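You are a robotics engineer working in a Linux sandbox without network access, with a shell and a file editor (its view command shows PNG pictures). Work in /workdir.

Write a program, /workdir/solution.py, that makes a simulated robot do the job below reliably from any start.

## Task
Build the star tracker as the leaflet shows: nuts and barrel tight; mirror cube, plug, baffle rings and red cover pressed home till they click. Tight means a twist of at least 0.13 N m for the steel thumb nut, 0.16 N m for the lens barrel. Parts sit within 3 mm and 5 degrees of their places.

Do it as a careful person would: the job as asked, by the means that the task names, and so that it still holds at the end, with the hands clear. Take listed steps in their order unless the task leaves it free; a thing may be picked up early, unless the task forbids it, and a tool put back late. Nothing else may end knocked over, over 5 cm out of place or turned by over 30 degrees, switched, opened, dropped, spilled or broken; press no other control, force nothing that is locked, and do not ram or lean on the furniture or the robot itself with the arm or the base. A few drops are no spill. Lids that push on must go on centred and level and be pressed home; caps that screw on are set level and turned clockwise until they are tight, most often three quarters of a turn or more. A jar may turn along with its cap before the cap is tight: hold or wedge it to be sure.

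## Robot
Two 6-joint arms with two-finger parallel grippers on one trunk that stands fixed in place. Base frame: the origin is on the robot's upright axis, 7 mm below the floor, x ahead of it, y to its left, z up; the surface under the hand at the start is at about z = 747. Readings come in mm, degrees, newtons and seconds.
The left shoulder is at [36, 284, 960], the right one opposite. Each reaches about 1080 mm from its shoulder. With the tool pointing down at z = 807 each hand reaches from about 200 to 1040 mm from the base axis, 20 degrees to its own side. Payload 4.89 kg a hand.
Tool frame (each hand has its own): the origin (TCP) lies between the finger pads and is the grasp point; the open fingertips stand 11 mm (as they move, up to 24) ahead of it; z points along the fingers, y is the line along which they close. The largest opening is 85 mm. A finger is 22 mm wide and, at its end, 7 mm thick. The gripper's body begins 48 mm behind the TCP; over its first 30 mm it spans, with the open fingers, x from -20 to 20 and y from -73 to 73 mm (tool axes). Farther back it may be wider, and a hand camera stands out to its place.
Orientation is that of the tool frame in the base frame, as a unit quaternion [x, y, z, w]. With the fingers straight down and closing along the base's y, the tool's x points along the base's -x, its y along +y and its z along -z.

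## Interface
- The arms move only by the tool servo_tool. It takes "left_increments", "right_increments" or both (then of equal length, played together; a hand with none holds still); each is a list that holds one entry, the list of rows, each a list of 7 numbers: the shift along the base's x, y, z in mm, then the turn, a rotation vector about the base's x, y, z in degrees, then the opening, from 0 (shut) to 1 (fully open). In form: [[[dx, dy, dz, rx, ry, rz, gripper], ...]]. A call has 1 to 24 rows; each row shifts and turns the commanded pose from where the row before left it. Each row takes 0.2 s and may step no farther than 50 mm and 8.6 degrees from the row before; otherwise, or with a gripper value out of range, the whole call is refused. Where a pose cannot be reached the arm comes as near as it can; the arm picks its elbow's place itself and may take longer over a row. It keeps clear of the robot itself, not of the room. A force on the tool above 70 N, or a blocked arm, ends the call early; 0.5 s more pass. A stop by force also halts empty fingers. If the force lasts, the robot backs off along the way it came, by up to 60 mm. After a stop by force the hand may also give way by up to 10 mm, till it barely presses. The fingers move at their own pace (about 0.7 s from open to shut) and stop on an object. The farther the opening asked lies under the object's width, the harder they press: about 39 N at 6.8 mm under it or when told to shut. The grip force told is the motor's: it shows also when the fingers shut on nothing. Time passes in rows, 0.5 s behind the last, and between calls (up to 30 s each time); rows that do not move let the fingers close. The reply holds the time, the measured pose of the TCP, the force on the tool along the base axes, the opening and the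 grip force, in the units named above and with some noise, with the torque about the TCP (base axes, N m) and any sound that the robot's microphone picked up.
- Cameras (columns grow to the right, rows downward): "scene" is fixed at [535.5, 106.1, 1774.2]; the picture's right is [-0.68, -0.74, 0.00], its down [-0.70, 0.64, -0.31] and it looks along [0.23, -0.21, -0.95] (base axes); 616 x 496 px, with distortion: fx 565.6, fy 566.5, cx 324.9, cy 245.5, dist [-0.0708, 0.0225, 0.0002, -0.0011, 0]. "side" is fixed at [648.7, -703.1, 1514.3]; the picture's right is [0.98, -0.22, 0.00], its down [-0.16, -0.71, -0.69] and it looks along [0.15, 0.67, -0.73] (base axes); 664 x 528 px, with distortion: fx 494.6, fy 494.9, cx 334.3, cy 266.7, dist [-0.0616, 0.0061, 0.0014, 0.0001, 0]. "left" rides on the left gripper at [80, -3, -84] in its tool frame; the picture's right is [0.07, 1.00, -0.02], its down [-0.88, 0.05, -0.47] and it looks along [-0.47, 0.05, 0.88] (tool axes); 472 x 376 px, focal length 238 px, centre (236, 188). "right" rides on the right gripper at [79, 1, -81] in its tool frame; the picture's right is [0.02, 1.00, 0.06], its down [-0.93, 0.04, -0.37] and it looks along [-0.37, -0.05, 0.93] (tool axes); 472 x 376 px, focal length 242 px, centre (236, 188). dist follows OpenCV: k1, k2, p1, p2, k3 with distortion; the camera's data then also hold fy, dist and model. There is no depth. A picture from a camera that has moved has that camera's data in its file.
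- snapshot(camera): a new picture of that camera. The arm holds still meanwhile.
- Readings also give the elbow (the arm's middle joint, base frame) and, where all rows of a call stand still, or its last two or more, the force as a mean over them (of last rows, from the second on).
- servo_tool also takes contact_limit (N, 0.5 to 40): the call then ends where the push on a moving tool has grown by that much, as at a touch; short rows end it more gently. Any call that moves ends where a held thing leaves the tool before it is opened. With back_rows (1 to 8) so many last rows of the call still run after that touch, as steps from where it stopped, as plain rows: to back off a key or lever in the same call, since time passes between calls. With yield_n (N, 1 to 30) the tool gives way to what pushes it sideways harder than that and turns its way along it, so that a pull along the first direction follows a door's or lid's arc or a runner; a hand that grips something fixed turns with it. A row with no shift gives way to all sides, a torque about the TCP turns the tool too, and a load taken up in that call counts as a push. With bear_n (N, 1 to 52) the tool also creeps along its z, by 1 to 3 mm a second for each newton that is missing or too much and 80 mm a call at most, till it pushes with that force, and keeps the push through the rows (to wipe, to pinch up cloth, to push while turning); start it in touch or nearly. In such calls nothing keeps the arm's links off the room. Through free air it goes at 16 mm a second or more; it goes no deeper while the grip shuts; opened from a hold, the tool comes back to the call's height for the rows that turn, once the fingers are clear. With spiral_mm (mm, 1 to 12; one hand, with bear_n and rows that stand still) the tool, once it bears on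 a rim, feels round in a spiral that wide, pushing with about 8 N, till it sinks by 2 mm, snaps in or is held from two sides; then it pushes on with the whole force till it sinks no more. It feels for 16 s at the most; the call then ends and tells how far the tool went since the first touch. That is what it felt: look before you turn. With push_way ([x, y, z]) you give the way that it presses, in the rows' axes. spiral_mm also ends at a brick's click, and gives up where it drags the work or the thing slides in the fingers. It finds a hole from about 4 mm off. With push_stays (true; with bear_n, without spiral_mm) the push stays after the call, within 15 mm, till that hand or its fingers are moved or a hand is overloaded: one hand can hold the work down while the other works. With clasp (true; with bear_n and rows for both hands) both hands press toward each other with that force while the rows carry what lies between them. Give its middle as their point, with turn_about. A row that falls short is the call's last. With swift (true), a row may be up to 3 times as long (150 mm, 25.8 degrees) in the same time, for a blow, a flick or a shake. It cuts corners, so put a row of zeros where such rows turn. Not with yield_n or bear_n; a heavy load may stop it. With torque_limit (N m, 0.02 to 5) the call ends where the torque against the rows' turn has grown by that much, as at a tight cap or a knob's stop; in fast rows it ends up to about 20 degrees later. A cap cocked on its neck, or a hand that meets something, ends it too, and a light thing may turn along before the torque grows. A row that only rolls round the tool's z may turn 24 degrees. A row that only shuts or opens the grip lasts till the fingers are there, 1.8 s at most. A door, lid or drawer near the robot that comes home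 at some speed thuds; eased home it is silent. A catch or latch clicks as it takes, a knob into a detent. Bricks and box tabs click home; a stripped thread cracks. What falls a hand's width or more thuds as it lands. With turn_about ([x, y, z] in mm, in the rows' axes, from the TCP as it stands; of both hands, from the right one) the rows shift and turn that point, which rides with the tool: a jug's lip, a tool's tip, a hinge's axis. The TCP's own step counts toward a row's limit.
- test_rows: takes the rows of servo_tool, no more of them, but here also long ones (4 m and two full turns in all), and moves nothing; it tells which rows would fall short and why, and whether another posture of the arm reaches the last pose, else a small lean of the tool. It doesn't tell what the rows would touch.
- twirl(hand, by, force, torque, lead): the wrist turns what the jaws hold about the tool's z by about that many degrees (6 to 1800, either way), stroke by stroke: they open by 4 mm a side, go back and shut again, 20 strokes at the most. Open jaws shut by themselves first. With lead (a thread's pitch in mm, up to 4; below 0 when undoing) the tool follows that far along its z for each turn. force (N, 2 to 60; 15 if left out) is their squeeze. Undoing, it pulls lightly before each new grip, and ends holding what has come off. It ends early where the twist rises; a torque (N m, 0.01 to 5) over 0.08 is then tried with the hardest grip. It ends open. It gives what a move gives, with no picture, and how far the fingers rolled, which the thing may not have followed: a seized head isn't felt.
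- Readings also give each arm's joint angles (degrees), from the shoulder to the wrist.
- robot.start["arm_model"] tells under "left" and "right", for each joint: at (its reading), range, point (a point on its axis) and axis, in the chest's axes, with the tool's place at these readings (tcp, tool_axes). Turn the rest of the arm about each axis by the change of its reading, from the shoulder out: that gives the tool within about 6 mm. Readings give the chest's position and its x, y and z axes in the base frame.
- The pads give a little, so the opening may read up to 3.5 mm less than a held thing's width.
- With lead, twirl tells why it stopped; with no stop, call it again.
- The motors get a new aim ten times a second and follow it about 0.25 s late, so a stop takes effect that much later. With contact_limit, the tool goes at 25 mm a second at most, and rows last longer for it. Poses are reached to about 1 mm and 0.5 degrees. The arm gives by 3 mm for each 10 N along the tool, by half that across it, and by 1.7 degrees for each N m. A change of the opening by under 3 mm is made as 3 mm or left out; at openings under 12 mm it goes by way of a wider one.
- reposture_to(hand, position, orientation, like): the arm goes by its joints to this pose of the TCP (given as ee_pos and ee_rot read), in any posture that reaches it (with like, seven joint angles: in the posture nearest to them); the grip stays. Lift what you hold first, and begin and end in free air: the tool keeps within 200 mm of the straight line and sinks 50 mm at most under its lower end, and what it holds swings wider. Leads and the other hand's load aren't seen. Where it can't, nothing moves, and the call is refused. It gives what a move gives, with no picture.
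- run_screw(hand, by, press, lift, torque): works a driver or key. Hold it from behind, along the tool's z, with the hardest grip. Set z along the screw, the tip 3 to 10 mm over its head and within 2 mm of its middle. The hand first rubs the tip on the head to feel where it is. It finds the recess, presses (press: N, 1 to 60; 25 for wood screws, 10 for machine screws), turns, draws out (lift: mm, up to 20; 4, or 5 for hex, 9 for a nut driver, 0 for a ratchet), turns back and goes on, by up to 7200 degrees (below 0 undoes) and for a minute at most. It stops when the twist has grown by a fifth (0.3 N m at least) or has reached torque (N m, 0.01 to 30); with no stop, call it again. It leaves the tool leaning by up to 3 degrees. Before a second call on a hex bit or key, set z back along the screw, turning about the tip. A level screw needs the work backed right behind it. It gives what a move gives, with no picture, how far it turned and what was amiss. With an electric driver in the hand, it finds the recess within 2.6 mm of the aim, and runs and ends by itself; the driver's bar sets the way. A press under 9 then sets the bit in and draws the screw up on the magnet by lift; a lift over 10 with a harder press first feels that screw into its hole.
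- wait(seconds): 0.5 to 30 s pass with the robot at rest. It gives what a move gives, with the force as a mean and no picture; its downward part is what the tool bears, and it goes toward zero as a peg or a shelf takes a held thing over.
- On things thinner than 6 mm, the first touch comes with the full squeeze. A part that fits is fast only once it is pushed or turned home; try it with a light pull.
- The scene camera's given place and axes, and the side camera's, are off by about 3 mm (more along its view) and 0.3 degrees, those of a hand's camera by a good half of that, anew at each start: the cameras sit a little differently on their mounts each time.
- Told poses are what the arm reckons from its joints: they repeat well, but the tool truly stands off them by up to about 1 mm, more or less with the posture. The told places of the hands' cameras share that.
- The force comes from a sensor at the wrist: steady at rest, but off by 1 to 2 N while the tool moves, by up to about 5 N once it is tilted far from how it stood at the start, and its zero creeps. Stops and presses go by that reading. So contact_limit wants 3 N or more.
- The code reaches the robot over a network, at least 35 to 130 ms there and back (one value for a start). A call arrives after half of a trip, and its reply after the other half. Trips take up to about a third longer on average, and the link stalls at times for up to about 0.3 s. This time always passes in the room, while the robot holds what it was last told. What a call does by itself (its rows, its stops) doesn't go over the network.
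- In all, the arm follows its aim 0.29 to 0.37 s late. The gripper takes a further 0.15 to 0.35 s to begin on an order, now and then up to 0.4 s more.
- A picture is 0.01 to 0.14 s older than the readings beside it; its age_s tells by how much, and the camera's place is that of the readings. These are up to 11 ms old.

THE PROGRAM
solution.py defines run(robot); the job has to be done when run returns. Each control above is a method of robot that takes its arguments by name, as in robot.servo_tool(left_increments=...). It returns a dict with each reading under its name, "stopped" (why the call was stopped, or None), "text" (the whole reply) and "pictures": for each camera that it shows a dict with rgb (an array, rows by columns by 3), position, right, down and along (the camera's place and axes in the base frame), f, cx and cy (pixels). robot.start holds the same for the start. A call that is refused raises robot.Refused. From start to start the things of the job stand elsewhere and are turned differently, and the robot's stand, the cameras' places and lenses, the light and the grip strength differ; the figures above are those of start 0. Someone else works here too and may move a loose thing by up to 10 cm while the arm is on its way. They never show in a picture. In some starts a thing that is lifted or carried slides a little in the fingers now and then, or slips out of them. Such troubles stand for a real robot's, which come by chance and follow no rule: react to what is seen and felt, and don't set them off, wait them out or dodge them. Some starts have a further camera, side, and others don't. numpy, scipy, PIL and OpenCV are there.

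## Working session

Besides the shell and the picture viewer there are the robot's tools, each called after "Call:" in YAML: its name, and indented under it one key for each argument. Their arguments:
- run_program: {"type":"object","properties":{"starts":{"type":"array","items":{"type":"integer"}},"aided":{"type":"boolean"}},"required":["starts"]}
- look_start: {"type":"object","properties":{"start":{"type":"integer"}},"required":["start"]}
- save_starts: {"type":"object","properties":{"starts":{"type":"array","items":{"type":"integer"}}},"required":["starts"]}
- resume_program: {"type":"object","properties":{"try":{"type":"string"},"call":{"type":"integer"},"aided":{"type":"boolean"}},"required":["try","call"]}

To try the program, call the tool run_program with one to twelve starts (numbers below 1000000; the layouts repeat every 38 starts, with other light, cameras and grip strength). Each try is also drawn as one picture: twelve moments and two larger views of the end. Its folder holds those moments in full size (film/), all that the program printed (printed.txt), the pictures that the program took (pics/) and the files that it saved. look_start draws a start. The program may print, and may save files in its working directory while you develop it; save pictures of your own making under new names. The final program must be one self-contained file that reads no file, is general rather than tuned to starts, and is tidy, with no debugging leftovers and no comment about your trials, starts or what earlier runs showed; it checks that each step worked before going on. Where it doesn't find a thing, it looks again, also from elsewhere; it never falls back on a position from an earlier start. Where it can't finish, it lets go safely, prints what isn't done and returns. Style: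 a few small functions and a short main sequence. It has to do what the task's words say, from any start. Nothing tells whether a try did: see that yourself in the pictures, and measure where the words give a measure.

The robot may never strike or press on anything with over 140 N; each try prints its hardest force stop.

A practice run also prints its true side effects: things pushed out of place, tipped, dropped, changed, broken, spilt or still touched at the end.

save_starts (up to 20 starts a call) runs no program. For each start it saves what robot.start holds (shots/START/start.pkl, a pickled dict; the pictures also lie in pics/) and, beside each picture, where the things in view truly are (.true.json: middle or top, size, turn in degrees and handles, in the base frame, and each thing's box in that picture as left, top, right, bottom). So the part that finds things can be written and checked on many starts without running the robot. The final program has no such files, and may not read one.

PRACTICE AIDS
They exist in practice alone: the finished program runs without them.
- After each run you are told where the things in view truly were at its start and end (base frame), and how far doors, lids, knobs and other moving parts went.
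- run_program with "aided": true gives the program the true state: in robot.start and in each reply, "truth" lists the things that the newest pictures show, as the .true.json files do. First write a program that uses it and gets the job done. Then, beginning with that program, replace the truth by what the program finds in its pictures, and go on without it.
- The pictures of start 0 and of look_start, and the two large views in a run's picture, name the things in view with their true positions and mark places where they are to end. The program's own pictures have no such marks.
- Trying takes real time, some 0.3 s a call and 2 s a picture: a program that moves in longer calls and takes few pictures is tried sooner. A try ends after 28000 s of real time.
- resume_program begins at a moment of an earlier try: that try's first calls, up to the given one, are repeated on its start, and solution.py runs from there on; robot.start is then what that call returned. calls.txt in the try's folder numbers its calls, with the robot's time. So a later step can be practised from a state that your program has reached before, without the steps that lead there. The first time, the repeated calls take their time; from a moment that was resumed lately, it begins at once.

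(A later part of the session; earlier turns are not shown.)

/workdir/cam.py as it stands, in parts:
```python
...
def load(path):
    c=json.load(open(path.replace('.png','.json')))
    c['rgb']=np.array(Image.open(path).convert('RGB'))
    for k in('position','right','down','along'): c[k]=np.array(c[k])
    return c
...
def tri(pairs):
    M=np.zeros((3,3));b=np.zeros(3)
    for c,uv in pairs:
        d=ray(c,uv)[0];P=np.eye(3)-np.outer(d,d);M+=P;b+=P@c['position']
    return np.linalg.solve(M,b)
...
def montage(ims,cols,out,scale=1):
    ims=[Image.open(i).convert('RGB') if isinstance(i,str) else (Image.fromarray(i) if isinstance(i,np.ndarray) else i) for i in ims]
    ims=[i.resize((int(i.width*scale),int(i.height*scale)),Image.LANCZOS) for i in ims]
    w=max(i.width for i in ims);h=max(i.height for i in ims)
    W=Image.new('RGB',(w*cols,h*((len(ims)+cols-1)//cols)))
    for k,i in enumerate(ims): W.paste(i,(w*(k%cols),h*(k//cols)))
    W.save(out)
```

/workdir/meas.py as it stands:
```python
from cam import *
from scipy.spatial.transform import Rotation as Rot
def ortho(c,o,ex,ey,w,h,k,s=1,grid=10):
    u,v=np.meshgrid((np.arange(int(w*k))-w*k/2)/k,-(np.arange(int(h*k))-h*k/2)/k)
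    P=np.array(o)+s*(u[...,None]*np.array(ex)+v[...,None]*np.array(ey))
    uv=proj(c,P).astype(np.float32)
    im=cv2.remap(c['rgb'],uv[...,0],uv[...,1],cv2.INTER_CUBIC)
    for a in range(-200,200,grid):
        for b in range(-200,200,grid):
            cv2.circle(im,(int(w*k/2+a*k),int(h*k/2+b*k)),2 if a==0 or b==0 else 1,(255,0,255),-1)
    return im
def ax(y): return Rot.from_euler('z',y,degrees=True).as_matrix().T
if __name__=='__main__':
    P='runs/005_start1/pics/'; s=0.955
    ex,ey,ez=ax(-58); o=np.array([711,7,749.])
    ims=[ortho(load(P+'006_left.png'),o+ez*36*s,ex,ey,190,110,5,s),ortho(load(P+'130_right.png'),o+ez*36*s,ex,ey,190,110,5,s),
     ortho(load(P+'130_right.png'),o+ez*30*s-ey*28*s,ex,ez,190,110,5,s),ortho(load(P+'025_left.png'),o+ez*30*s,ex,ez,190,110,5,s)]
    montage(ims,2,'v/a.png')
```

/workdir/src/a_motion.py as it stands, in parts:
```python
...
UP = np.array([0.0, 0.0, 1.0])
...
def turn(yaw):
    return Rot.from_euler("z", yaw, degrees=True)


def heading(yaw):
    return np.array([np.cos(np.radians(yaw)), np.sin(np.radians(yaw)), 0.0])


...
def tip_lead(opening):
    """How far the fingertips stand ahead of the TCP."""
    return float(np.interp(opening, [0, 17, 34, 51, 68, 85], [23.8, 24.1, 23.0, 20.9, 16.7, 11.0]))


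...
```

View /workdir/v/a.png

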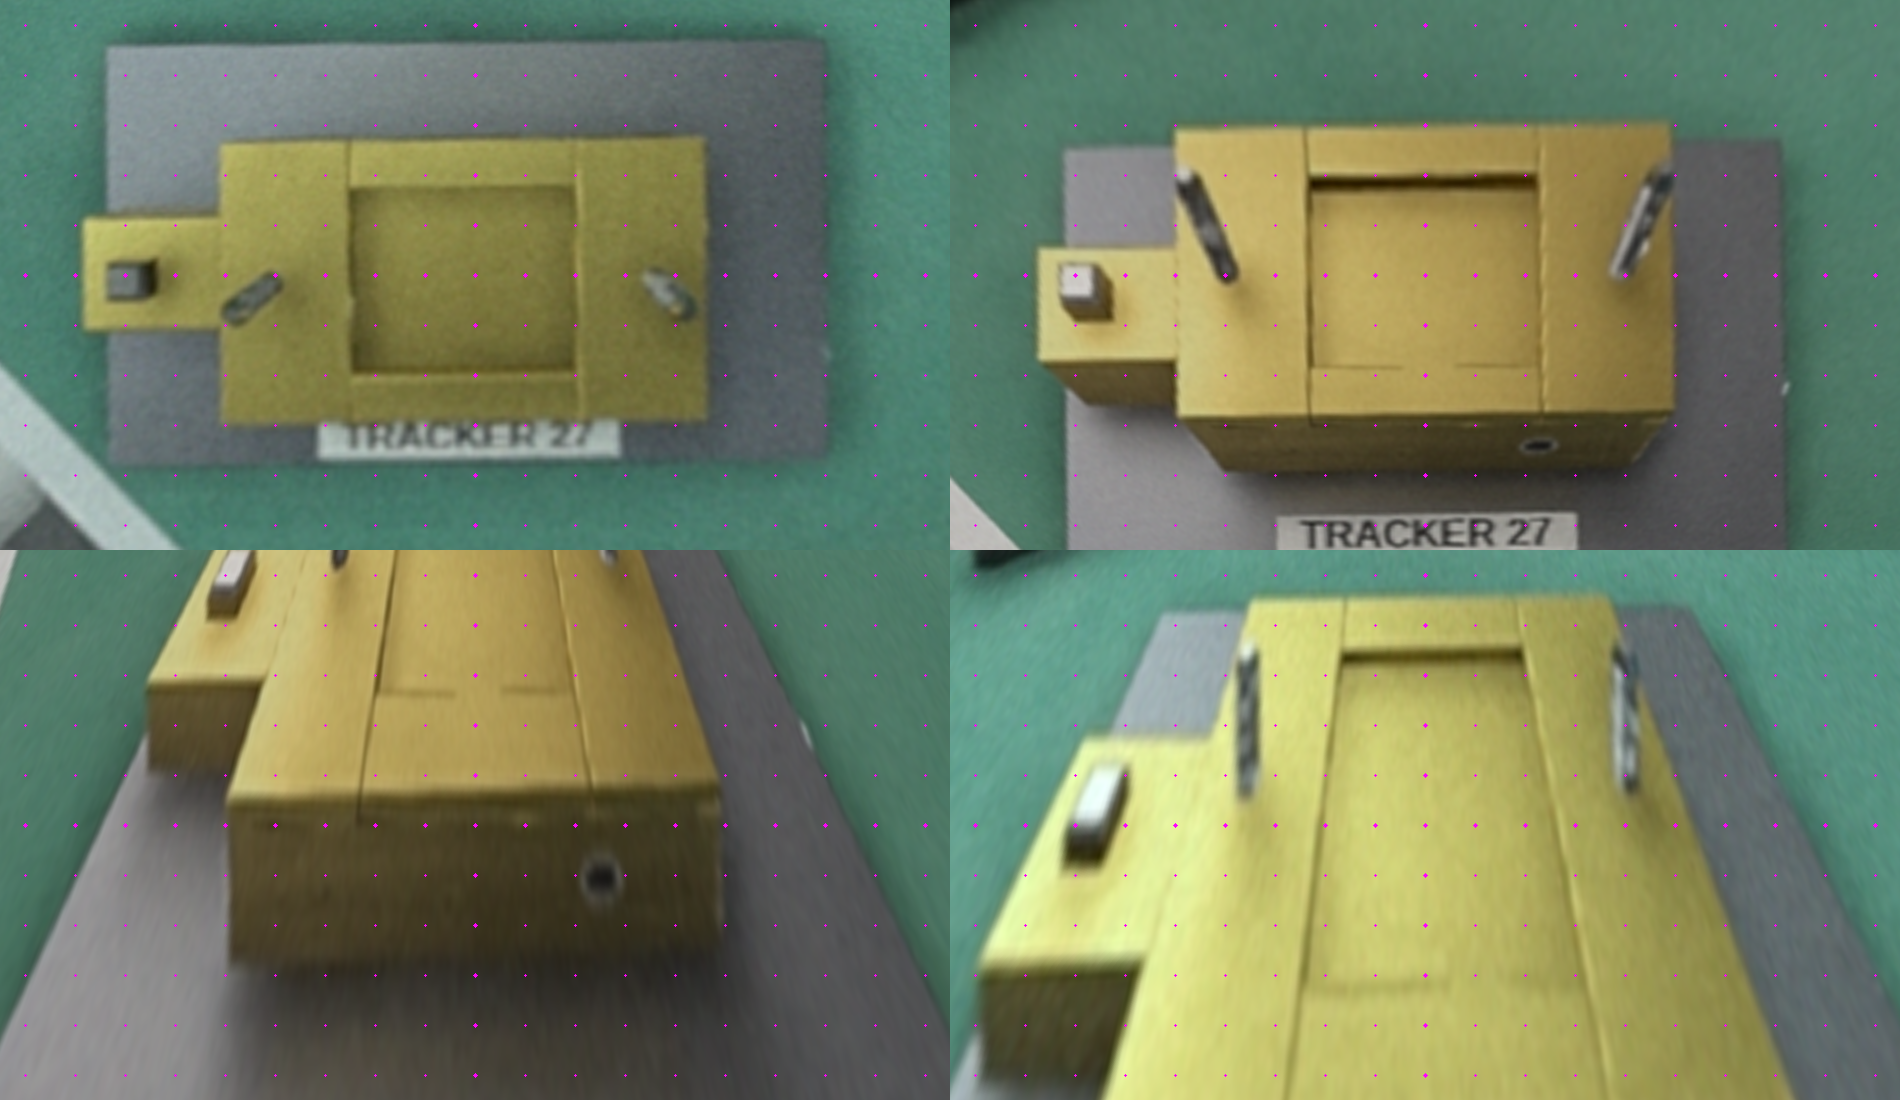

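```bash
cd /workdir; cat > src/b_models.py <<'E'


# ---------------------------------------------------------------- shapes of the parts

class Solid:
    """An upright cylinder (size: diameter) or box (size: two sides); with no height, an outline."""

    def __init__(self, size, low, high=None, at=(0, 0), colour=None, foot=False):
        self.round = np.isscalar(size)
        self.half = np.broadcast_to(size, 2) / 2
        self.low, self.high = low, low if high is None else high
        self.at, self.colour, self.foot = np.array([*at, 0.0]), colour, foot
        sides = np.array([heading(a) for a in np.arange(0, 360, 15 if self.round else 90)])
        extent = self.half[0] * 0.99 if self.round else np.abs(sides[:, :2]) @ self.half
        self.faces = np.vstack([sides, UP, -UP])
        self.limits = np.r_[sides @ self.at + extent, self.high, -self.low] - 0.1

    def rim(self, gap):
        """Points round the outline at height zero, and the outline's direction at each."""
        if self.round:
            a = np.linspace(0, 2 * np.pi, max(10, int(2 * np.pi * self.half[0] / gap)), endpoint=False)
            out = np.c_[np.cos(a), np.sin(a), 0 * a]
            return self.at + out * self.half[0], np.cross(UP, out)
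        points, ways = [], []
        corners = self.corners()
        for a, b in zip(corners, np.roll(corners, -1, axis=0)):
            length = np.linalg.norm(b - a)
            points += list(np.linspace(a, b, max(4, int(length / gap)))[1:-1])
            ways += [(b - a) / length] * (len(points) - len(ways))
        return np.array(points), np.array(ways)

    def corners(self):
        return self.at + np.array([[1, 1, 0], [-1, 1, 0], [-1, -1, 0], [1, -1, 0]]) * [*self.half, 0]

    def edges(self, eye, gap):
        points, ways = self.rim(gap)
        found = [(points + self.high * UP, ways)] + self.foot * [(points + self.low * UP, ways)]
        posts = self.corners()
        if self.round:
            to_eye = (eye - self.at)[:2]
            spread = np.arccos(min(1.0, self.half[0] / np.hypot(*to_eye)))
            posts = [self.at + self.half[0] * heading(np.degrees(np.arctan2(*to_eye[::-1]) + side * spread))
                     for side in (-1, 1) if spread > 0.5]
        levels = np.arange(self.high - gap, self.low + gap / 2, -gap)
        found += [(post + np.outer(levels, UP), np.tile(UP, (len(levels), 1))) for post in posts]
        return np.vstack([p for p, _ in found]), np.vstack([w for _, w in found])

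    def hides(self, points, eye):
        if self.high == self.low:
            return np.zeros(len(points), bool)
        rate = (eye - points) @ self.faces.T + 1e-9
        reach = (self.limits - points @ self.faces.T) / rate
        return np.where(rate < 0, reach, 0).max(axis=1) < np.where(rate > 0, reach, 1).min(axis=1)


class Shape:
    """A part at its nominal size; it looks the same after a turn of `period` (0: any turn)."""

    def __init__(self, period, *solids):
        self.period, self.solids = period, solids

    def edges(self, eye, gap):
        found = [solid.edges(eye, gap) for solid in self.solids]
        points, ways = np.vstack([p for p, _ in found]), np.vstack([w for _, w in found])
        owner = np.concatenate([np.full(len(p), i) for i, (p, _) in enumerate(found)])
        seen = ~self.hides(points, eye)
        return points[seen], ways[seen], owner[seen]

    def hides(self, points, eye):
        return np.any([solid.hides(points, eye) for solid in self.solids], axis=0)


class Body:
    """A shape at a place."""

    def __init__(self, shape, pos, rot, scale=1.0):
        self.shape, self.pos, self.rot, self.scale = shape, np.array(pos, float), rot, scale

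    def at(self, local):
        return self.pos + self.scale * self.rot.apply(local)

    def local(self, points):
        return self.rot.inv().apply(points - self.pos) / self.scale

    def hides(self, points, eye):
        return self.shape.hides(self.local(points), self.local(eye))

    @property
    def yaw(self):
        x = self.rot.apply([1, 0, 0])
        return float(np.degrees(np.arctan2(x[1], x[0])))


def gripper_shape(opening):
    """The fingers and their links in the tool's frame, a little oversize."""
    tip, solids = tip_lead(opening), [Solid((76, 80), -120, -58), Solid((42, 150), -120, -46)]
    for side in (-1, 1):
        solids += [Solid((25, 11), tip - 40, tip + 2, (0, side * (opening / 2 + 4))),
                   Solid((25, 16), tip - 40, tip - 12, (0, side * (opening / 2 + 8))),
                   Solid((42, 34), -60, tip - 36, (0, side * (opening / 2 + 13)))]
    return Shape(180, *solids)
E
cat > src/c_vision.py <<'E'


# ---------------------------------------------------------------- seeing

class View:
    """A picture, its camera, and the bodies that stand in its way."""

    def __init__(self, picture, trim=None, screens=()):
        self.picture, self.screens = picture, list(screens)
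        self.trim = np.zeros(6) if trim is None else trim
        self.told_axes = np.array([picture[k] for k in ("right", "down", "along")], float)
        self.image = cv2.GaussianBlur(np.asarray(picture["rgb"], np.float32), (0, 0), 0.6)

    axes = property(lambda self: Rot.from_rotvec(-self.trim[3:]).as_matrix() @ self.told_axes)
    eye = property(lambda self: self.picture["position"] + self.trim[:3] @ self.told_axes)

    def project(self, points):
        cam = self.picture
        q = (points - self.eye) @ self.axes.T
        x, y = (q[..., i] / np.maximum(q[..., 2], 1.0) for i in (0, 1))
        if cam.get("dist") is not None:
            k1, k2, p1, p2, k3 = cam["dist"]
            r = np.minimum(x * x + y * y, 1.5)
            gain = 1 + r * (k1 + r * (k2 + r * k3))
            x, y = (x * gain + 2 * p1 * x * y + p2 * (r + 2 * x * x),
                    y * gain + 2 * p2 * x * y + p1 * (r + 2 * y * y))
        return np.stack([cam["f"] * x + cam["cx"], cam.get("fy", cam["f"]) * y + cam["cy"]], axis=-1)

    def sample(self, pixels, image=None):
        pixels = pixels.astype(np.float32)
        return cv2.remap(self.image if image is None else image, pixels[..., 0], pixels[..., 1],
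                         cv2.INTER_CUBIC, borderMode=cv2.BORDER_REPLICATE)

    def frames(self, pixels, margin=4):
        return np.all((pixels > margin) & (pixels < np.array(self.image.shape[1::-1]) - margin), axis=-1)

    def sees(self, points):
        seen = self.frames(self.project(points))
        for body in self.screens:
            seen &= ~body.hides(points, self.eye)
        return seen


def match_edges(body, view, span, gap=1.5):
    """For the body's visible edge points: place, pixels moved per mm, miss in pixels, contrast."""
    points, ways, owner = body.shape.edges(body.local(view.eye), gap)
    points, ways = body.at(points), body.rot.apply(ways)
    seen = view.sees(points)
    points, ways, owner = points[seen], ways[seen], owner[seen]
    if not len(points):
        return points, points, np.zeros(0), np.zeros(0), owner
    pixels = view.project(points)
    slope = np.stack([view.project(points + 0.1 * e) - pixels for e in np.eye(3)], axis=-1) / 0.1
    along = np.einsum("nij,nj->ni", slope, ways)
    along /= np.linalg.norm(along, axis=1, keepdims=True) + 1e-9
    normal = along[:, ::-1] * [1, -1]
    steps = np.arange(-span - 1.0, span + 1.01, 0.5)
    line = pixels[:, None] + steps[:, None] * normal[:, None]
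    colours = np.mean([view.sample(line + k * along[:, None]) for k in (-1.2, 0, 1.2)], axis=0)
    contrast = np.linalg.norm(colours[:, 2:] - colours[:, :-2], axis=-1)
    before, here, after = contrast[:, :-2], contrast[:, 1:-1], contrast[:, 2:]
    merit = np.where((here >= before) & (here >= after), here, 0) * np.exp(-(steps[2:-2] / span) ** 2)
    best = np.arange(len(points)), merit.argmax(axis=1)
    shift = 0.25 * (after - before)[best] / np.maximum((2 * here - before - after)[best], 1e-6)
    miss = steps[2:-2][best[1]] + np.clip(shift, -0.25, 0.25)
    return points, np.einsum("ni,nij->nj", normal, slope), miss, np.where(merit[best] > 0, here[best], 0), owner


def edge_weight(miss, contrast, span):
    return contrast ** 2 / (contrast ** 2 + 12.0 ** 2) / (1 + (miss / (0.25 * span)) ** 2)
E
cat > dims.py <<'E'
import glob,sys
from cam import load,montage
for f in ('a_motion','b_models','c_vision'): exec(open(f'/workdir/src/{f}.py').read())
np.set_printoptions(precision=2,suppress=True,linewidth=160)
def overlay(body,view,k=4,half=None):
    pts,g,miss,con,own=match_edges(body,view,2)
    uv=view.project(pts); c=(uv.max(0)+uv.min(0))/2; half=half or (uv.max(0)-uv.min(0)).max()/2+8
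    k=220/half
    M=np.array([[k,0,220-k*c[0]],[0,k,220-k*c[1]]])
    im=cv2.warpAffine(np.ascontiguousarray(view.picture['rgb']),M,(440,440),flags=cv2.INTER_CUBIC)
    im=(255*(im/255.)**0.75).astype(np.uint8)
    for p in uv: cv2.circle(im,tuple(np.round(M@[*p,1]).astype(int)),1,(255,0,255),-1)
    return im
def measure(spec,pos,rot,s,views,pose_sig,trim_sig=0,free=None,spans=(5,4,3,2,2,1.5,1.5,1.5),verbose=True,pp=0):
    """spec: list of [a,b(None=round),low,high,x,y,foot]; free: list of strings out of 'abLHxy'"""
    spec=[list(x) for x in spec]; trims=[]
    for v in views:
        if not any(v.trim is t for t in trims): trims.append(v.trim)
    mk=lambda:Shape(0,*[Solid(a if b is None else (a,b),l,h,(x,y),foot=f) for a,b,l,h,x,y,f in spec])
    body=Body(mk(),pos,rot,s)
    sig=np.r_[pose_sig,np.tile(np.array([1.7]*3+[.003]*3)*trim_sig,len(trims)),[3.0*(c in fr) for fr in free for c in 'abLHxy']]
    tot=np.zeros(len(sig))
    for span in spans:
        Js=[];rs=[];ws=[]
        for v in views:
            P,g,m,c,o=match_edges(body,v,span)
            J=np.zeros((len(P),len(sig))); J[:,:3]=g; J[:,3:6]=np.cross(P-body.pos,g); J[:,6]=((P-body.pos)*g).sum(1)/body.scale
            k=7+6*[v.trim is t for t in trims].index(True)
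            J[:,k:k+3]=-g@v.axes.T; J[:,k+3:k+6]=-np.cross(P-v.eye,g)@v.axes.T
            l=body.local(P); gl=body.rot.inv().apply(g)*body.scale
            for i,(a,b,lo,hi,x,y,f) in enumerate(spec):
                q=o==i; k=7+6*len(trims)+6*i
                da=(l[q,0]-x)/a*gl[q,0]; db=(l[q,1]-y)/(b or a)*gl[q,1]
                J[q,k]=da+(db if b is None else 0); J[q,k+1]=db*(b is not None)
                J[q,k+2]=gl[q,2]*(abs(l[q,2]-lo)<.01)*(hi!=lo); J[q,k+3]=gl[q,2]*(abs(l[q,2]-hi)<.01); J[q,k+4:k+6]=gl[q,:2]
            Js.append(J);rs.append(m);ws.append(edge_weight(m,c,span))
        J=np.vstack(Js)*sig;r=np.concatenate(rs);w=np.concatenate(ws)
        d=np.linalg.solve(J.T@(J*w[:,None])+np.eye(len(sig)),J.T@(w*r)-tot); tot+=d; d=d*sig
        body.pos+=d[:3]; body.rot=Rot.from_rotvec(d[3:6])*body.rot; body.scale+=d[6]
        for i,t in enumerate(trims): t+=d[7+6*i:13+6*i]
        for i,sp in enumerate(spec):
            e=d[7+6*len(trims)+6*i:][:6]; flat=sp[2]==sp[3]
            for j in range(6):
                if sp[j] is not None: sp[j]+=e[j]
            if flat: sp[2]=sp[3]
        body.shape=mk()
    if verbose:
        print('pose',body.pos,round(body.yaw,2),'s',round(body.scale,4),'rms',round(np.sqrt((w*r*r).sum()/w.sum()),3),[np.r_[t[:3],np.degrees(t[3:])] for t in trims] if trim_sig else '')
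        for sp,fr in zip(spec,free):
            if fr: print('   ',[None if x is None else round(float(x),2) for x in sp[:6]])
    return body
E
cat > t1.py <<'E'
from dims import *
P='runs/005_start1/pics/'
for off in (0,-0.5):
  tr={'left':np.zeros(6),'right':np.zeros(6)}
  def V(n,h):
    c=load(P+f'{n:03d}_{h}.png'); c['cx']+=off; c['cy']+=off; return View(c,tr[h])
  vs=[V(n,'left') for n in (6,10,15,20,25,29,34)]+[V(n,'right') for n in (117,121,126,130,135,139)]
  spec=[[170,100,0,6,0,0,0],[96,56,6,38,0,0,0],[33,24,6,30,-64.5,0,0],[45,37,38,38,0,0,0],[5,None,38,62,37,0,0],[5,None,38,62,-37,0,0],[8,8,30,38,-69,0,0]]
  b=measure(spec,[711,7,749],turn(-58),.955,vs,[3,3,3,0,0,.05,.03],1,['','abHxy','abHxy','abxy','axy','axy','abHxy'])
ims=[overlay(b,vs[i]) for i in (1,4,10,11)]
L=lambda *n:[V(i,'left') for i in n]; R=lambda *n:[V(i,'right') for i in n]
s=b.scale; z=b.pos[2]+4.3; PS=[3,3,0,0,0,.05,0]
def go(name,spec,xy,yaw,vs,free):
    print(name); bb=measure(spec,[*xy,z],turn(yaw),s,vs,PS,0,free,spans=(3,3,2,2,1.5,1.5,1.5)); ims.append(overlay(bb,vs[1])); return bb
go('nut',[[18,None,7,19,0,0,1],[5,None,19,19,0,0,0]],(741,181),0,L(40,45,50),['aLH','aH'])
go('cube',[[18,18,0,18,0,0,1]],(764,280),-176,L(55,60,65),['abH'])
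go('cell',[[36,None,4,16,0,0,1],[30,None,16,16,0,0,0]],(835,267),0,L(70,75,80),['aLH','aH'])
go('board',[[44,36,0,1.6,0,0,0],[18,18,1.6,13.6,0,0,1],[11,11,13.8,13.8,0,0,0]],(879,141),67,L(85,90,95),['abH','abLHxy','abHxy'])
go('mount',[[96,52,0,12,0,0,1],[35,None,12,20,0,0,1],[28,None,20,20,0,0,0],[6,None,12,12,37,0,0],[6,None,12,12,-37,0,0]],(922,232),-132,L(100,105,109),['abHL','aHxy','aH','aHxy','aHxy'])
go('barrel',[[45,None,0,62,0,0,1],[37,None,62,62,0,0,0],[24,None,56,56,0,0,0]],(701,-219),0,R(145,149,154),['aHL','aH','aH'])
go('cover',[[57,None,6,16,0,0,1]],(599,-358),0,R(158,163,167),['aHL'])
go('ring',[[57,None,6,22,0,0,1],[50,None,22,22,0,0,0],[36,None,6,6,0,0,0]],(776,-240),0,R(172,176,181),['aHL','aH','aH'])
montage(ims,4,'v/a.png')
E
python3 t1.py
```

```text
pose [710.76   7.23 750.7 ] -57.4 s 0.9441 rms 0.32 [array([ 1.69,  0.23, -1.25, -0.02,  0.22,  0.03]), array([-0.26, -0.56,  2.97, -0.34,  0.14,  0.  ])]
    [96.53, 55.93, 6.0, 38.65, 0.24, -0.11]
    [32.38, 23.16, 6.0, 27.95, -64.19, -0.05]
    [45.0, 37.0, 38.0, 38.0, 0.0, 0.0]
    [2.26, None, 38.0, 62.0, 37.27, 0.1]
    [4.64, None, 38.0, 62.0, -37.93, -0.17]
    [7.39, 7.95, 30.0, 37.31, -68.38, -0.13]
pose [710.76   7.22 750.71] -57.39 s 0.9449 rms 0.32 [array([ 1.53,  0.05, -1.26,  0.04,  0.15,  0.01]), array([-0.45, -0.69,  2.89, -0.27,  0.09, -0.01])]
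    [96.54, 55.94, 6.0, 38.6, 0.23, -0.1]
    [32.37, 23.16, 6.0, 27.9, -64.21, -0.04]
    [45.0, 37.0, 38.0, 38.0, 0.0, 0.0]
    [2.37, None, 38.0, 62.0, 37.35, 0.1]
    [4.65, None, 38.0, 62.0, -37.94, -0.17]
    [7.36, 7.96, 30.0, 37.26, -68.4, -0.13]
nut
pose [740.86 180.72 755.01] -0.0 s 0.9449 rms 0.311 
    [17.39, None, 6.38, 17.09, 0.0, 0.0]
    [5.03, None, 17.14, 17.14, 0.0, 0.0]
cube
pose [763.43 279.88 755.01] -176.11 s 0.9449 rms 0.285 
    [18.81, 18.67, 0.0, 16.27, 0.0, 0.0]
cell
pose [834.78 267.15 755.01] -0.0 s 0.9449 rms 0.361 
    [36.35, None, 3.81, 14.09, 0.0, 0.0]
    [30.73, None, 14.76, 14.76, 0.0, 0.0]
board
pose [878.52 140.41 755.01] 67.32 s 0.9449 rms 0.236 
    [44.51, 36.34, 0.0, -0.28, 0.0, 0.0]
    [18.54, 18.33, 0.14, 12.15, 0.09, 0.04]
    [11.51, 11.52, 12.3, 12.3, 0.13, -0.03]
mount
pose [922.17 232.25 755.01] -131.92 s 0.9449 rms 0.334 
    [96.9, 52.79, -0.69, 10.04, 0.0, 0.0]
    [35.82, None, 12.0, 18.84, 0.36, 0.23]
    [28.29, None, 20.07, 20.07, 0.0, 0.0]
    [5.2, None, 10.09, 10.09, 38.51, -0.05]
    [5.13, None, 10.51, 10.51, -37.83, -0.01]
barrel
pose [ 701.4  -218.47  755.01] -0.0 s 0.9449 rms 0.356 
    [45.32, None, -2.08, 59.5, 0.0, 0.0]
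    [37.68, None, 60.22, 60.22, 0.0, 0.0]
    [24.0, None, 56.0, 56.0, 0.0, 0.0]
cover
pose [ 599.48 -357.67  755.01] 0.0 s 0.9449 rms 0.266 
    [57.3, None, 4.45, 12.69, 0.0, 0.0]
ring
pose [ 776.14 -239.32  755.01] 0.0 s 0.9449 rms 0.282 
    [57.88, None, 5.9, 19.7, 0.0, 0.0]
    [50.35, None, 21.29, 21.29, 0.0, 0.0]
    [36.0, None, 6.0, 6.0, 0.0, 0.0]
```

View /workdir/v/a.png

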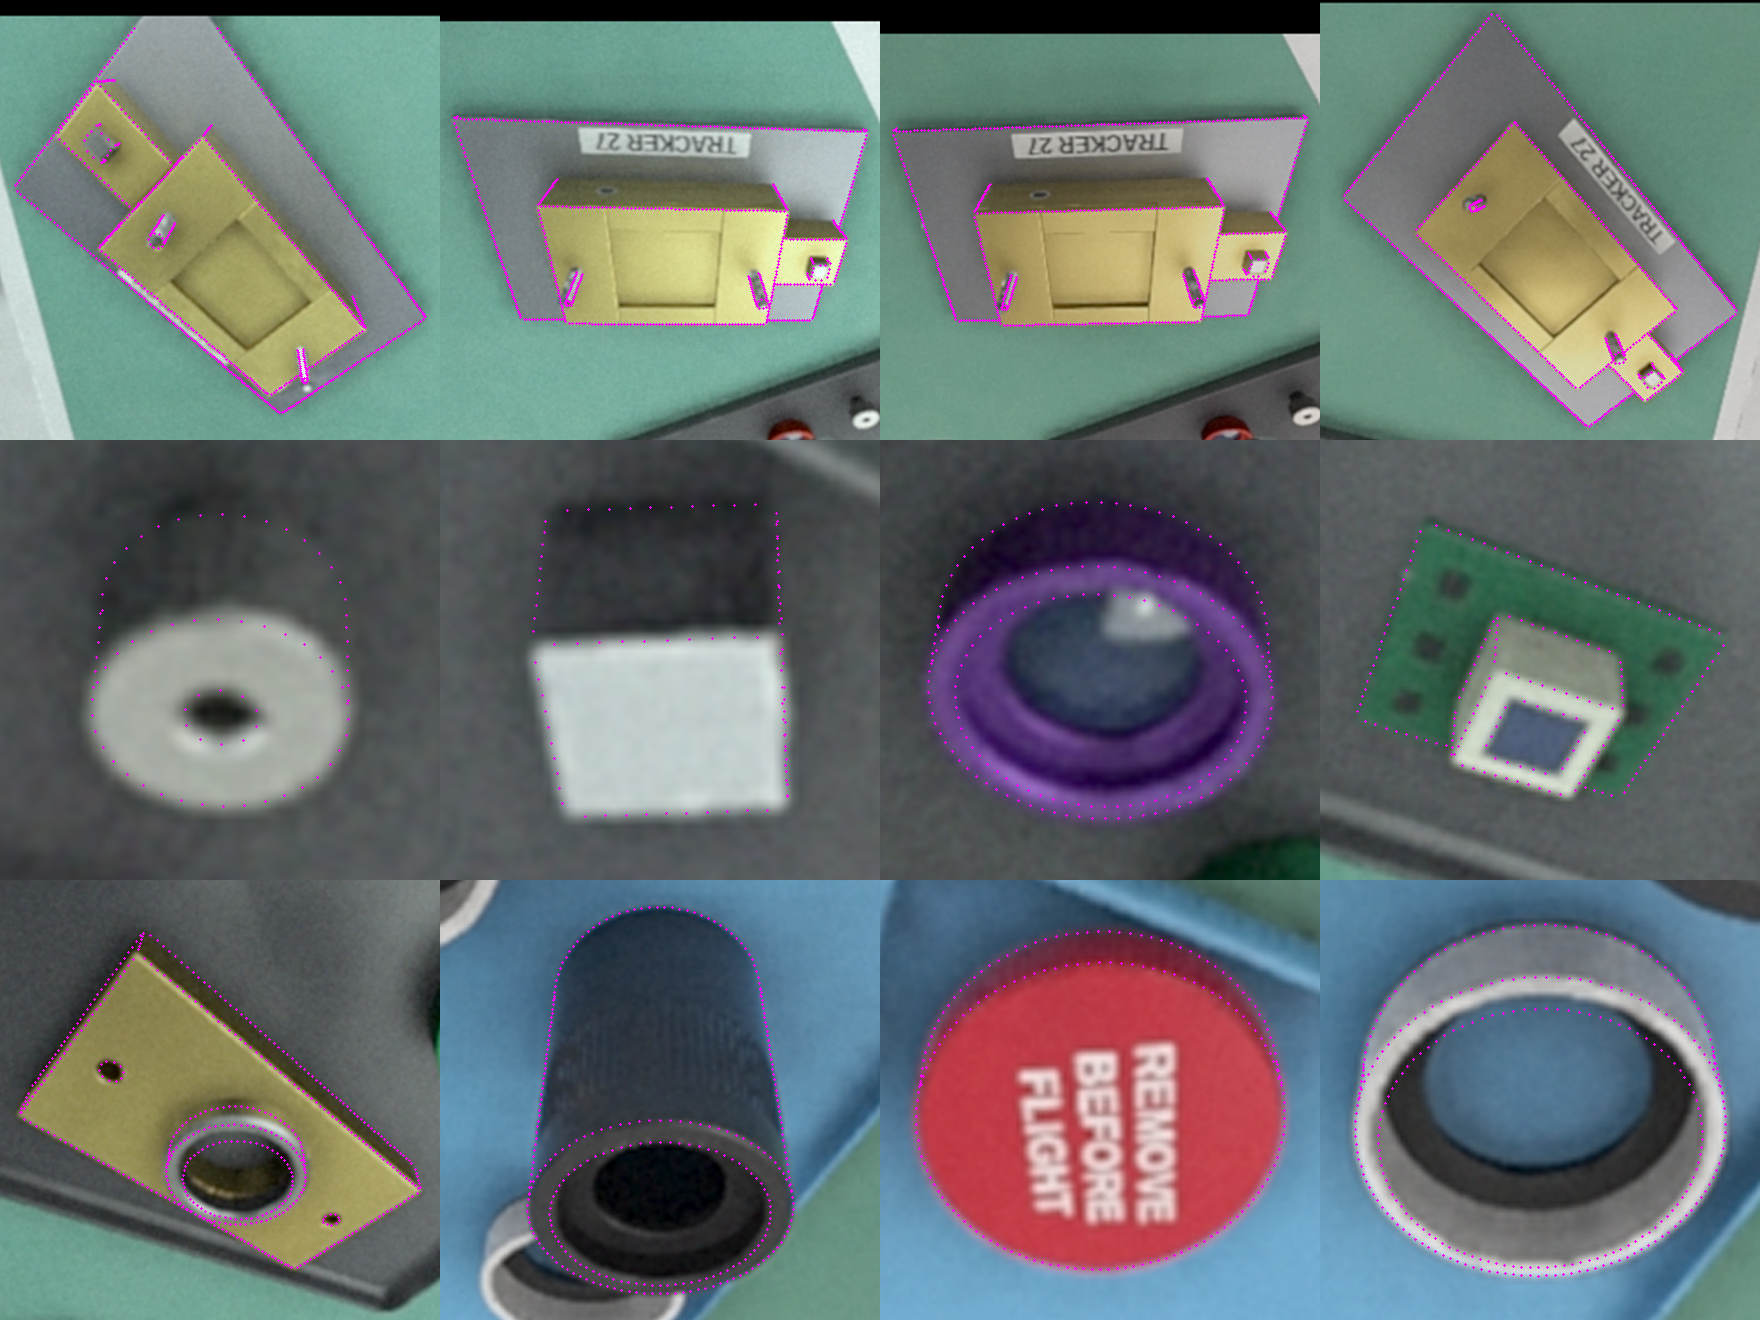

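```bash
cd /workdir; cat > t1.py <<'E'
from dims import *
import meas
P='runs/005_start1/pics/'
off=-.5
tr={'left':np.zeros(6),'right':np.zeros(6)}
def V(n,h):
    c=load(P+f'{n:03d}_{h}.png'); c['cx']+=off; c['cy']+=off; return View(c,tr[h])
vs=[V(n,'left') for n in (6,10,15,20,25,29,34)]+[V(n,'right') for n in (117,121,126,130,135,139)]
spec=[[170,100,0,8,0,0,0],[96,56,8,40,0,0,0],[32,23,8,30,-64,0,0],[45,37,40.01,40.01,0,0,0],[5,None,40,62,38,0,0],[5,None,40,62,-38,0,0],[8,8,30,38,-68,0,0],[72,12,8.3,8.3,0,-42,0]]
for sub in (vs[:7],vs[7:],vs):
  b=measure(spec,[711,7,749],turn(-57.4),.952,sub,[3,3,0,0,0,.05,.03],1,['H','bxy','abHxy','abxy','axy','axy','abHxy','abxy'],spans=(4,3,2,2,1.5,1.5,1.5))
L=lambda *n:[V(i,'left') for i in n]; R=lambda *n:[V(i,'right') for i in n]
s=b.scale; z=b.pos[2]+4.3; PS=[3,3,0,0,0,.05,0]
def go(name,spec,xy,yaw,vs,free):
    print(name); bb=measure(spec,[*xy,z],turn(yaw),s,vs,PS,0,free,spans=(3,3,2,2,1.5,1.5,1.5)); return bb
go('nut',[[18,None,7,19,0,0,1],[5,None,19.5,19.5,0,0,0]],(741,181),0,L(40,45,50),['aLH','aH'])
go('cube',[[18,18,0,18,0,0,1]],(764,280),-176,L(55,60,65),['abH'])
go('cell',[[36,None,4,16,0,0,1],[30,None,16.5,16.5,0,0,0]],(835,267),0,L(70,75,80),['aLH','aH'])
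go('board',[[44,36,0,1.6,0,0,0],[18,18,1.6,13.6,0,0,1],[11,11,14.2,14.2,0,0,0]],(879,141),67,L(85,90,95),['abH','abLHxy','abHxy'])
go('mount',[[96,52,0,12,0,0,1],[35,None,12,20,0,0,1],[28,None,21,21,0,0,0],[5,None,12.3,12.3,38,0,0],[5,None,12.3,12.3,-38,0,0]],(922,232),-132,L(100,105,109),['abHL','aHxy','aH','aHxy','aHxy'])
go('barrel',[[45,None,0,62,0,0,1],[37,None,62,62,0,0,0]],(701,-219),0,R(145,149,154),['aHL','aH'])
go('cover',[[57,None,6,16,0,0,1]],(599,-358),0,R(158,163,167),['aHL'])
go('ring',[[57,None,6,22,0,0,1],[50,None,22.4,22.4,0,0,0]],(776,-240),0,R(172,176,181),['aHL','aH'])
def cc(v):
    c=dict(v.picture); c['position']=v.eye; c['right'],c['down'],c['along']=v.axes; return c
ex,ey,ez=meas.ax(b.yaw)
ims=[meas.ortho(cc(vs[i]),b.at([25,-28,24]),ex,ez,40,40,11,s,5) for i in (4,10)]
P='runs/003_start0/pics/'; tr={'left':np.zeros(6),'right':np.zeros(6)}
vs=[V(n,'left') for n in (15,17,19)]
b=measure(spec,[873,-48,747],turn(2),.937,vs,[3,3,0,0,0,.05,.03],1,['H','bxy','abHxy','abxy','axy','axy','abHxy','abxy'],spans=(4,3,2,2,1.5,1.5,1.5))
from cam import tri
a,c=cc(V(2,'left')),cc(V(4,'left'))
tip=tri([(a,[315.3,150.5]),(c,[264.5,146.5])]); end=tri([(a,[293.5,178]),(c,[227,186])]); print(tip,end)
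d=tip-end; ex,ey,ez=meas.ax(np.degrees(np.arctan2(d[1],d[0]))); o=(tip+end)/2; o[2]=751.3+9
ims+=[meas.ortho(x,o,ex,ey,55,55,8,b.scale,5) for x in (a,c)]
lf=load(P+'048_right.png')['rgb']; ims.append(cv2.resize(lf[50:105,155:210],(440,440),interpolation=cv2.INTER_CUBIC))
ims.append(cv2.resize(lf[50:95,372:417],(440,440),interpolation=cv2.INTER_CUBIC))
ims.append(cv2.resize(c['rgb'][140:200,212:272],(440,440),interpolation=cv2.INTER_CUBIC))
lf=load(sorted(glob.glob('runs/004_start0/pics/*right.png'))[1])['rgb'][::-1,::-1]; ims.append(cv2.resize(lf[88:128,168:208],(440,440),interpolation=cv2.INTER_CUBIC))
montage(ims,4,'v/a.png')
E
python3 t1.py
```

```text
pose [710.63   6.99 749.  ] -57.6 s 0.9547 rms 0.276 [array([ 1.68,  0.46, -2.22,  0.13,  0.1 ,  0.09])]
    [170.0, 100.0, 0.0, 6.86, 0.0, 0.0]
    [96.0, 55.88, 8.0, 40.0, 0.21, -0.1]
    [32.19, 23.09, 8.0, 29.29, -64.1, -0.04]
    [45.26, 37.45, 40.01, 40.01, -0.02, 0.15]
    [3.36, None, 40.0, 62.0, 37.99, 0.4]
    [4.74, None, 40.0, 62.0, -37.87, -0.11]
    [7.29, 7.94, 30.0, 38.29, -68.06, -0.18]
    [71.0, 9.92, 8.3, 8.3, 0.31, -43.28]
pose [710.9   7.4 749. ] -57.33 s 0.9615 rms 0.256 [array([-0.1 ,  0.9 ,  0.09, -0.01, -0.02, -0.01])]
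    [170.0, 100.0, 0.0, 7.28, 0.0, 0.0]
    [96.0, 55.79, 8.0, 40.0, 0.14, 0.02]
    [32.31, 23.05, 8.0, 29.32, -64.2, 0.03]
    [45.46, 37.76, 40.01, 40.01, -0.13, 0.13]
    [2.7, None, 40.0, 62.0, 38.96, 0.15]
    [4.76, None, 40.0, 62.0, -38.08, 0.07]
    [7.22, 6.85, 30.0, 37.98, -67.36, 0.08]
    [70.89, 9.69, 8.3, 8.3, 0.23, -43.3]
pose [710.84   7.17 749.  ] -57.43 s 0.9552 rms 0.32 [array([ 1.58,  0.49, -2.33,  0.12,  0.15,  0.06]), array([-0.3 ,  0.17,  1.41, -0.09,  0.02, -0.  ])]
    [170.0, 100.0, 0.0, 7.07, 0.0, 0.0]
    [96.0, 55.79, 8.0, 40.0, 0.16, -0.13]
    [32.29, 23.11, 8.0, 29.29, -64.13, -0.08]
    [45.36, 37.51, 40.01, 40.01, -0.09, 0.0]
    [3.22, None, 40.0, 62.0, 37.94, -0.01]
    [4.63, None, 40.0, 62.0, -37.93, -0.19]
    [7.1, 7.91, 30.0, 38.2, -68.01, -0.27]
    [70.92, 9.81, 8.3, 8.3, 0.22, -43.36]
nut
pose [740.86 180.71 753.3 ] -0.0 s 0.9552 rms 0.302 
    [17.32, None, 8.08, 18.86, 0.0, 0.0]
    [5.0, None, 19.5, 19.5, 0.0, 0.0]
cube
pose [763.47 279.89 753.3 ] -176.28 s 0.9552 rms 0.298 
    [18.71, 18.53, 0.0, 18.01, 0.0, 0.0]
cell
pose [834.75 267.2  753.3 ] -0.0 s 0.9552 rms 0.382 
    [36.23, None, 5.61, 15.89, 0.0, 0.0]
    [30.37, None, 15.71, 15.71, 0.0, 0.0]
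board
pose [878.51 140.28 753.3 ] 67.26 s 0.9552 rms 0.23 
    [44.62, 36.21, 0.0, 1.43, 0.0, 0.0]
    [18.45, 18.26, 1.92, 13.96, 0.2, 0.08]
    [11.46, 11.48, 14.11, 14.11, 0.24, 0.01]
mount
pose [922.19 232.22 753.3 ] -131.97 s 0.9552 rms 0.321 
    [96.6, 52.62, 1.03, 11.78, 0.0, 0.0]
    [35.85, None, 12.0, 19.99, 0.19, 0.19]
    [29.14, None, 19.75, 19.75, 0.0, 0.0]
    [5.16, None, 11.83, 11.83, 38.39, -0.04]
    [5.11, None, 11.68, 11.68, -38.2, 0.0]
barrel
pose [ 701.33 -218.41  753.3 ] -0.0 s 0.9552 rms 0.363 
    [45.19, None, -0.61, 61.22, 0.0, 0.0]
    [37.5, None, 61.87, 61.87, 0.0, 0.0]
cover
pose [ 599.48 -357.65  753.3 ] 0.0 s 0.9552 rms 0.26 
    [57.29, None, 5.95, 14.21, 0.0, 0.0]
ring
pose [ 776.15 -239.3   753.3 ] 0.0 s 0.9552 rms 0.275 
    [57.83, None, 7.41, 21.29, 0.0, 0.0]
    [51.13, None, 21.7, 21.7, 0.0, 0.0]
pose [872.91 -47.83 747.  ] 1.85 s 0.9304 rms 0.234 [array([ 1.33, -0.21, -0.5 ,  0.13, -0.03, -0.16])]
    [170.0, 100.0, 0.0, 7.62, 0.0, 0.0]
    [96.0, 56.0, 8.0, 40.0, 0.41, 0.14]
    [30.88, 23.57, 8.0, 29.73, -63.78, 0.39]
    [45.01, 36.93, 40.01, 40.01, 0.32, 0.46]
    [2.09, None, 40.0, 62.0, 38.02, 1.09]
    [2.26, None, 40.0, 62.0, -37.92, 0.9]
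    [9.08, 6.82, 30.0, 37.32, -67.9, 0.79]
    [70.47, 11.84, 8.3, 8.3, 0.58, -41.68]
[724.21 322.17 759.33] [753.67 300.85 760.55]
```

View /workdir/v/a.png

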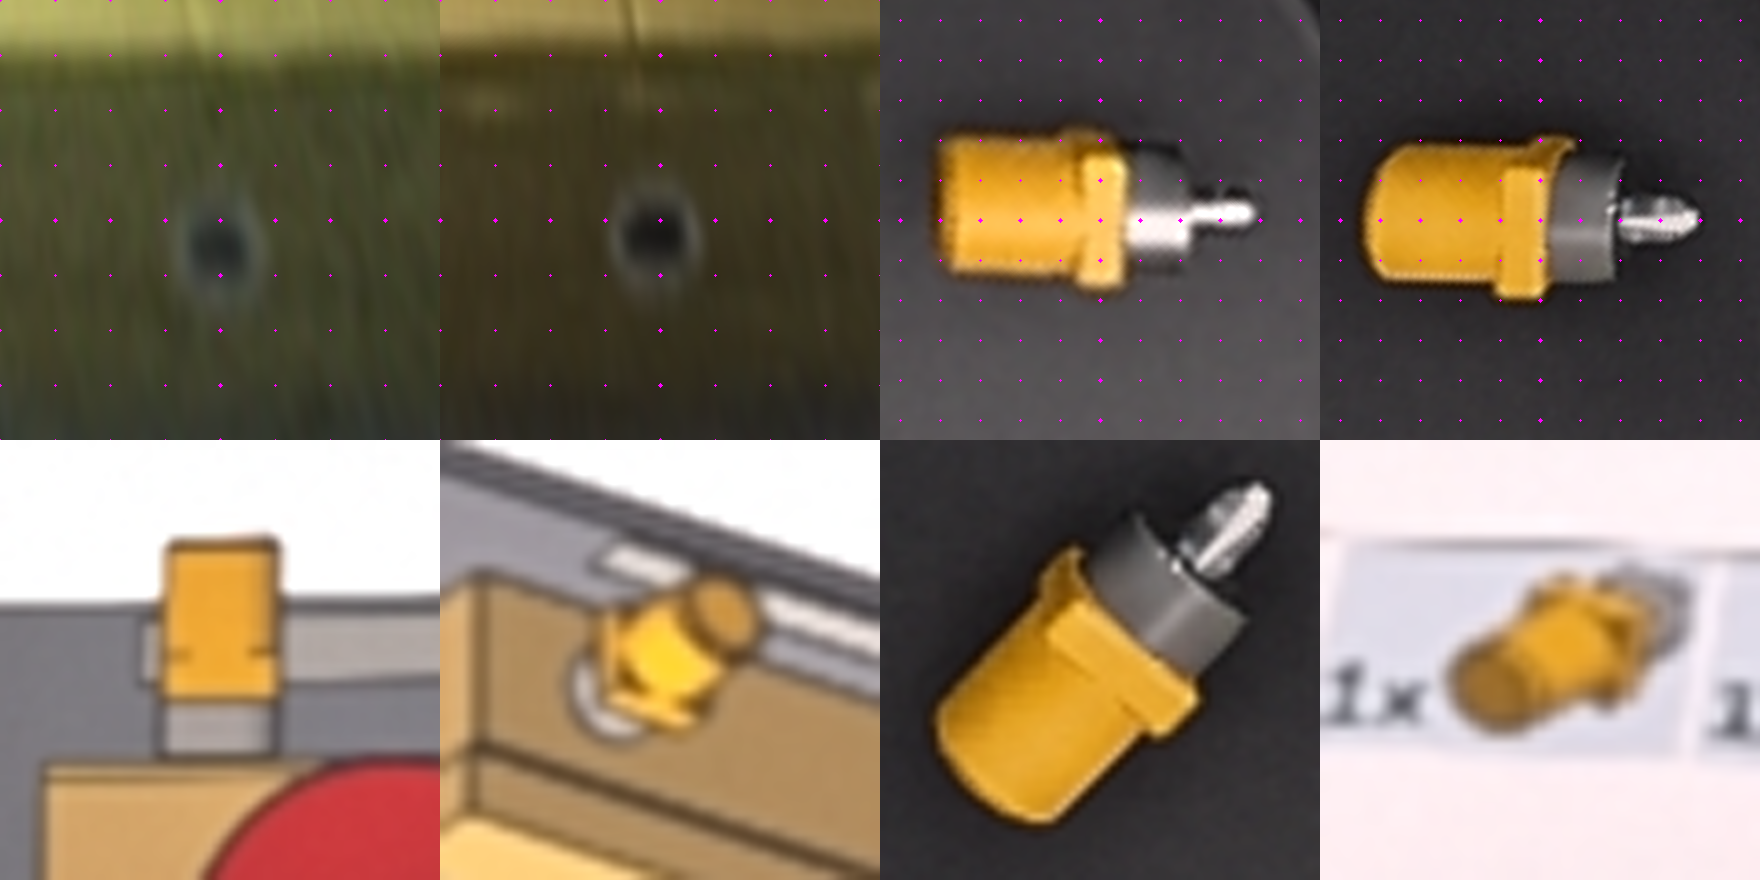

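```bash
cd /workdir
cat > t2.py <<'E'
from cam import *
import glob,collections
S=collections.defaultdict(list)
for s in range(40):
  for cn in ('scene','side','left','right'):
    c=load(f'shots/{s}/pics/000_{cn}.png'); hsv=cv2.cvtColor(cv2.GaussianBlur(c['rgb'].astype(np.float32)/255,(0,0),.6),cv2.COLOR_RGB2HSV)
    for t in json.load(open(f'shots/{s}/pics/000_{cn}.true.json'))['things']:
        if not any(k in t['name'] for k in('cell','mount','cover','board','housing')): continue
        l,u,r,d=t['box']; p=hsv[max(u,0):d,max(l,0):r].reshape(-1,3)
        if len(p)<60: continue
        ch=p[:,1]*p[:,2] if 'housing' in t['name'] or 'mount' in t['name'] else p[:,1]; q=p[ch>=np.percentile(ch,90)]
        h=np.degrees(np.angle(np.exp(1j*np.radians(q[:,0])).mean())); h=(h+40)%360-40
        S[t['name'],cn in('scene','side')].append([h,*np.median(q[:,1:],0)])
np.set_printoptions(precision=2,suppress=True,linewidth=170)
for k in sorted(S):
    a=np.array(S[k]); print(k,len(a),*np.percentile(a,[1,5,50,95,99],axis=0).T)
E
python3 t2.py
```

```text
Traceback (most recent call last):
  File "/workdir/t2.py", line 9, in <module>
    l,u,r,d=t['box']; p=hsv[max(u,0):d,max(l,0):r].reshape(-1,3)
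            ~^^^^^^^
KeyError: 'box'
```

```bash
cd /workdir; sed -i "s/        l,u,r,d=t\['box'\];/        if 'box' not in t: continue\n        l,u,r,d=t['box'];/" t2.py; python3 t2.py
```

```text
('baffle cover', False) 57 [-17.04 -12.54  -2.74   9.35  11.69] [0.54 0.64 0.76 0.85 0.89] [0.23 0.28 0.57 0.74 0.85]
('baffle cover', True) 80 [-17.5  -11.99  -0.15  10.15  14.96] [0.63 0.65 0.74 0.85 0.9 ] [0.24 0.28 0.57 0.71 0.8 ]
('blue lens cell', False) 68 [212.42 215.92 221.83 228.33 245.55] [0.77 0.8  0.89 0.97 0.99] [0.07 0.08 0.16 0.35 0.42]
('blue lens cell', True) 80 [212.69 214.72 219.67 230.08 233.81] [0.71 0.73 0.85 0.95 0.97] [0.07 0.08 0.3  0.43 0.46]
('detector board', False) 61 [109.54 118.22 131.95 148.75 153.12] [0.33 0.37 0.48 0.57 0.58] [0.16 0.16 0.21 0.3  0.32]
('detector board', True) 80 [108.08 110.19 137.24 154.92 157.72] [0.18 0.25 0.38 0.56 0.61] [0.17 0.17 0.22 0.31 0.33]
('green lens cell', False) 63 [118.52 124.05 137.18 145.94 149.04] [0.66 0.7  0.84 0.92 0.96] [0.04 0.06 0.12 0.26 0.31]
('green lens cell', True) 80 [124.57 130.48 141.18 150.4  153.78] [0.61 0.63 0.77 0.89 0.92] [0.03 0.05 0.21 0.31 0.36]
('lens mount', False) 62 [30.54 33.09 39.94 48.79 50.01] [0.42 0.45 0.53 0.64 0.66] [0.39 0.43 0.52 0.71 0.77]
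('lens mount', True) 80 [31.15 33.21 41.37 54.13 58.14] [0.37 0.41 0.51 0.59 0.67] [0.4  0.43 0.68 0.92 0.98]
('purple lens cell', False) 59 [246.12 259.12 266.59 275.84 279.58] [0.61 0.63 0.76 0.87 0.9 ] [0.06 0.07 0.16 0.33 0.34]
('purple lens cell', True) 80 [248.53 256.23 267.5  275.7  277.8 ] [0.54 0.56 0.69 0.85 0.87] [0.06 0.07 0.26 0.41 0.45]
('red lens cell', False) 59 [-10.98  -7.2    0.42   6.45   8.41] [0.76 0.8  0.91 0.97 0.99] [0.07 0.08 0.24 0.37 0.44]
('red lens cell', True) 80 [-12.17  -6.55   1.2    8.41  10.9 ] [0.7  0.72 0.87 0.97 0.98] [0.06 0.08 0.32 0.45 0.49]
('tracker housing', False) 79 [ 32.75  33.87  43.92  90.59 142.21] [0.27 0.34 0.53 0.62 0.67] [0.36 0.37 0.52 0.75 0.8 ]
('tracker housing', True) 80 [ 28.59  32.02  42.46  55.85 112.42] [0.37 0.42 0.52 0.61 0.65] [0.39 0.42 0.56 0.87 0.94]
```

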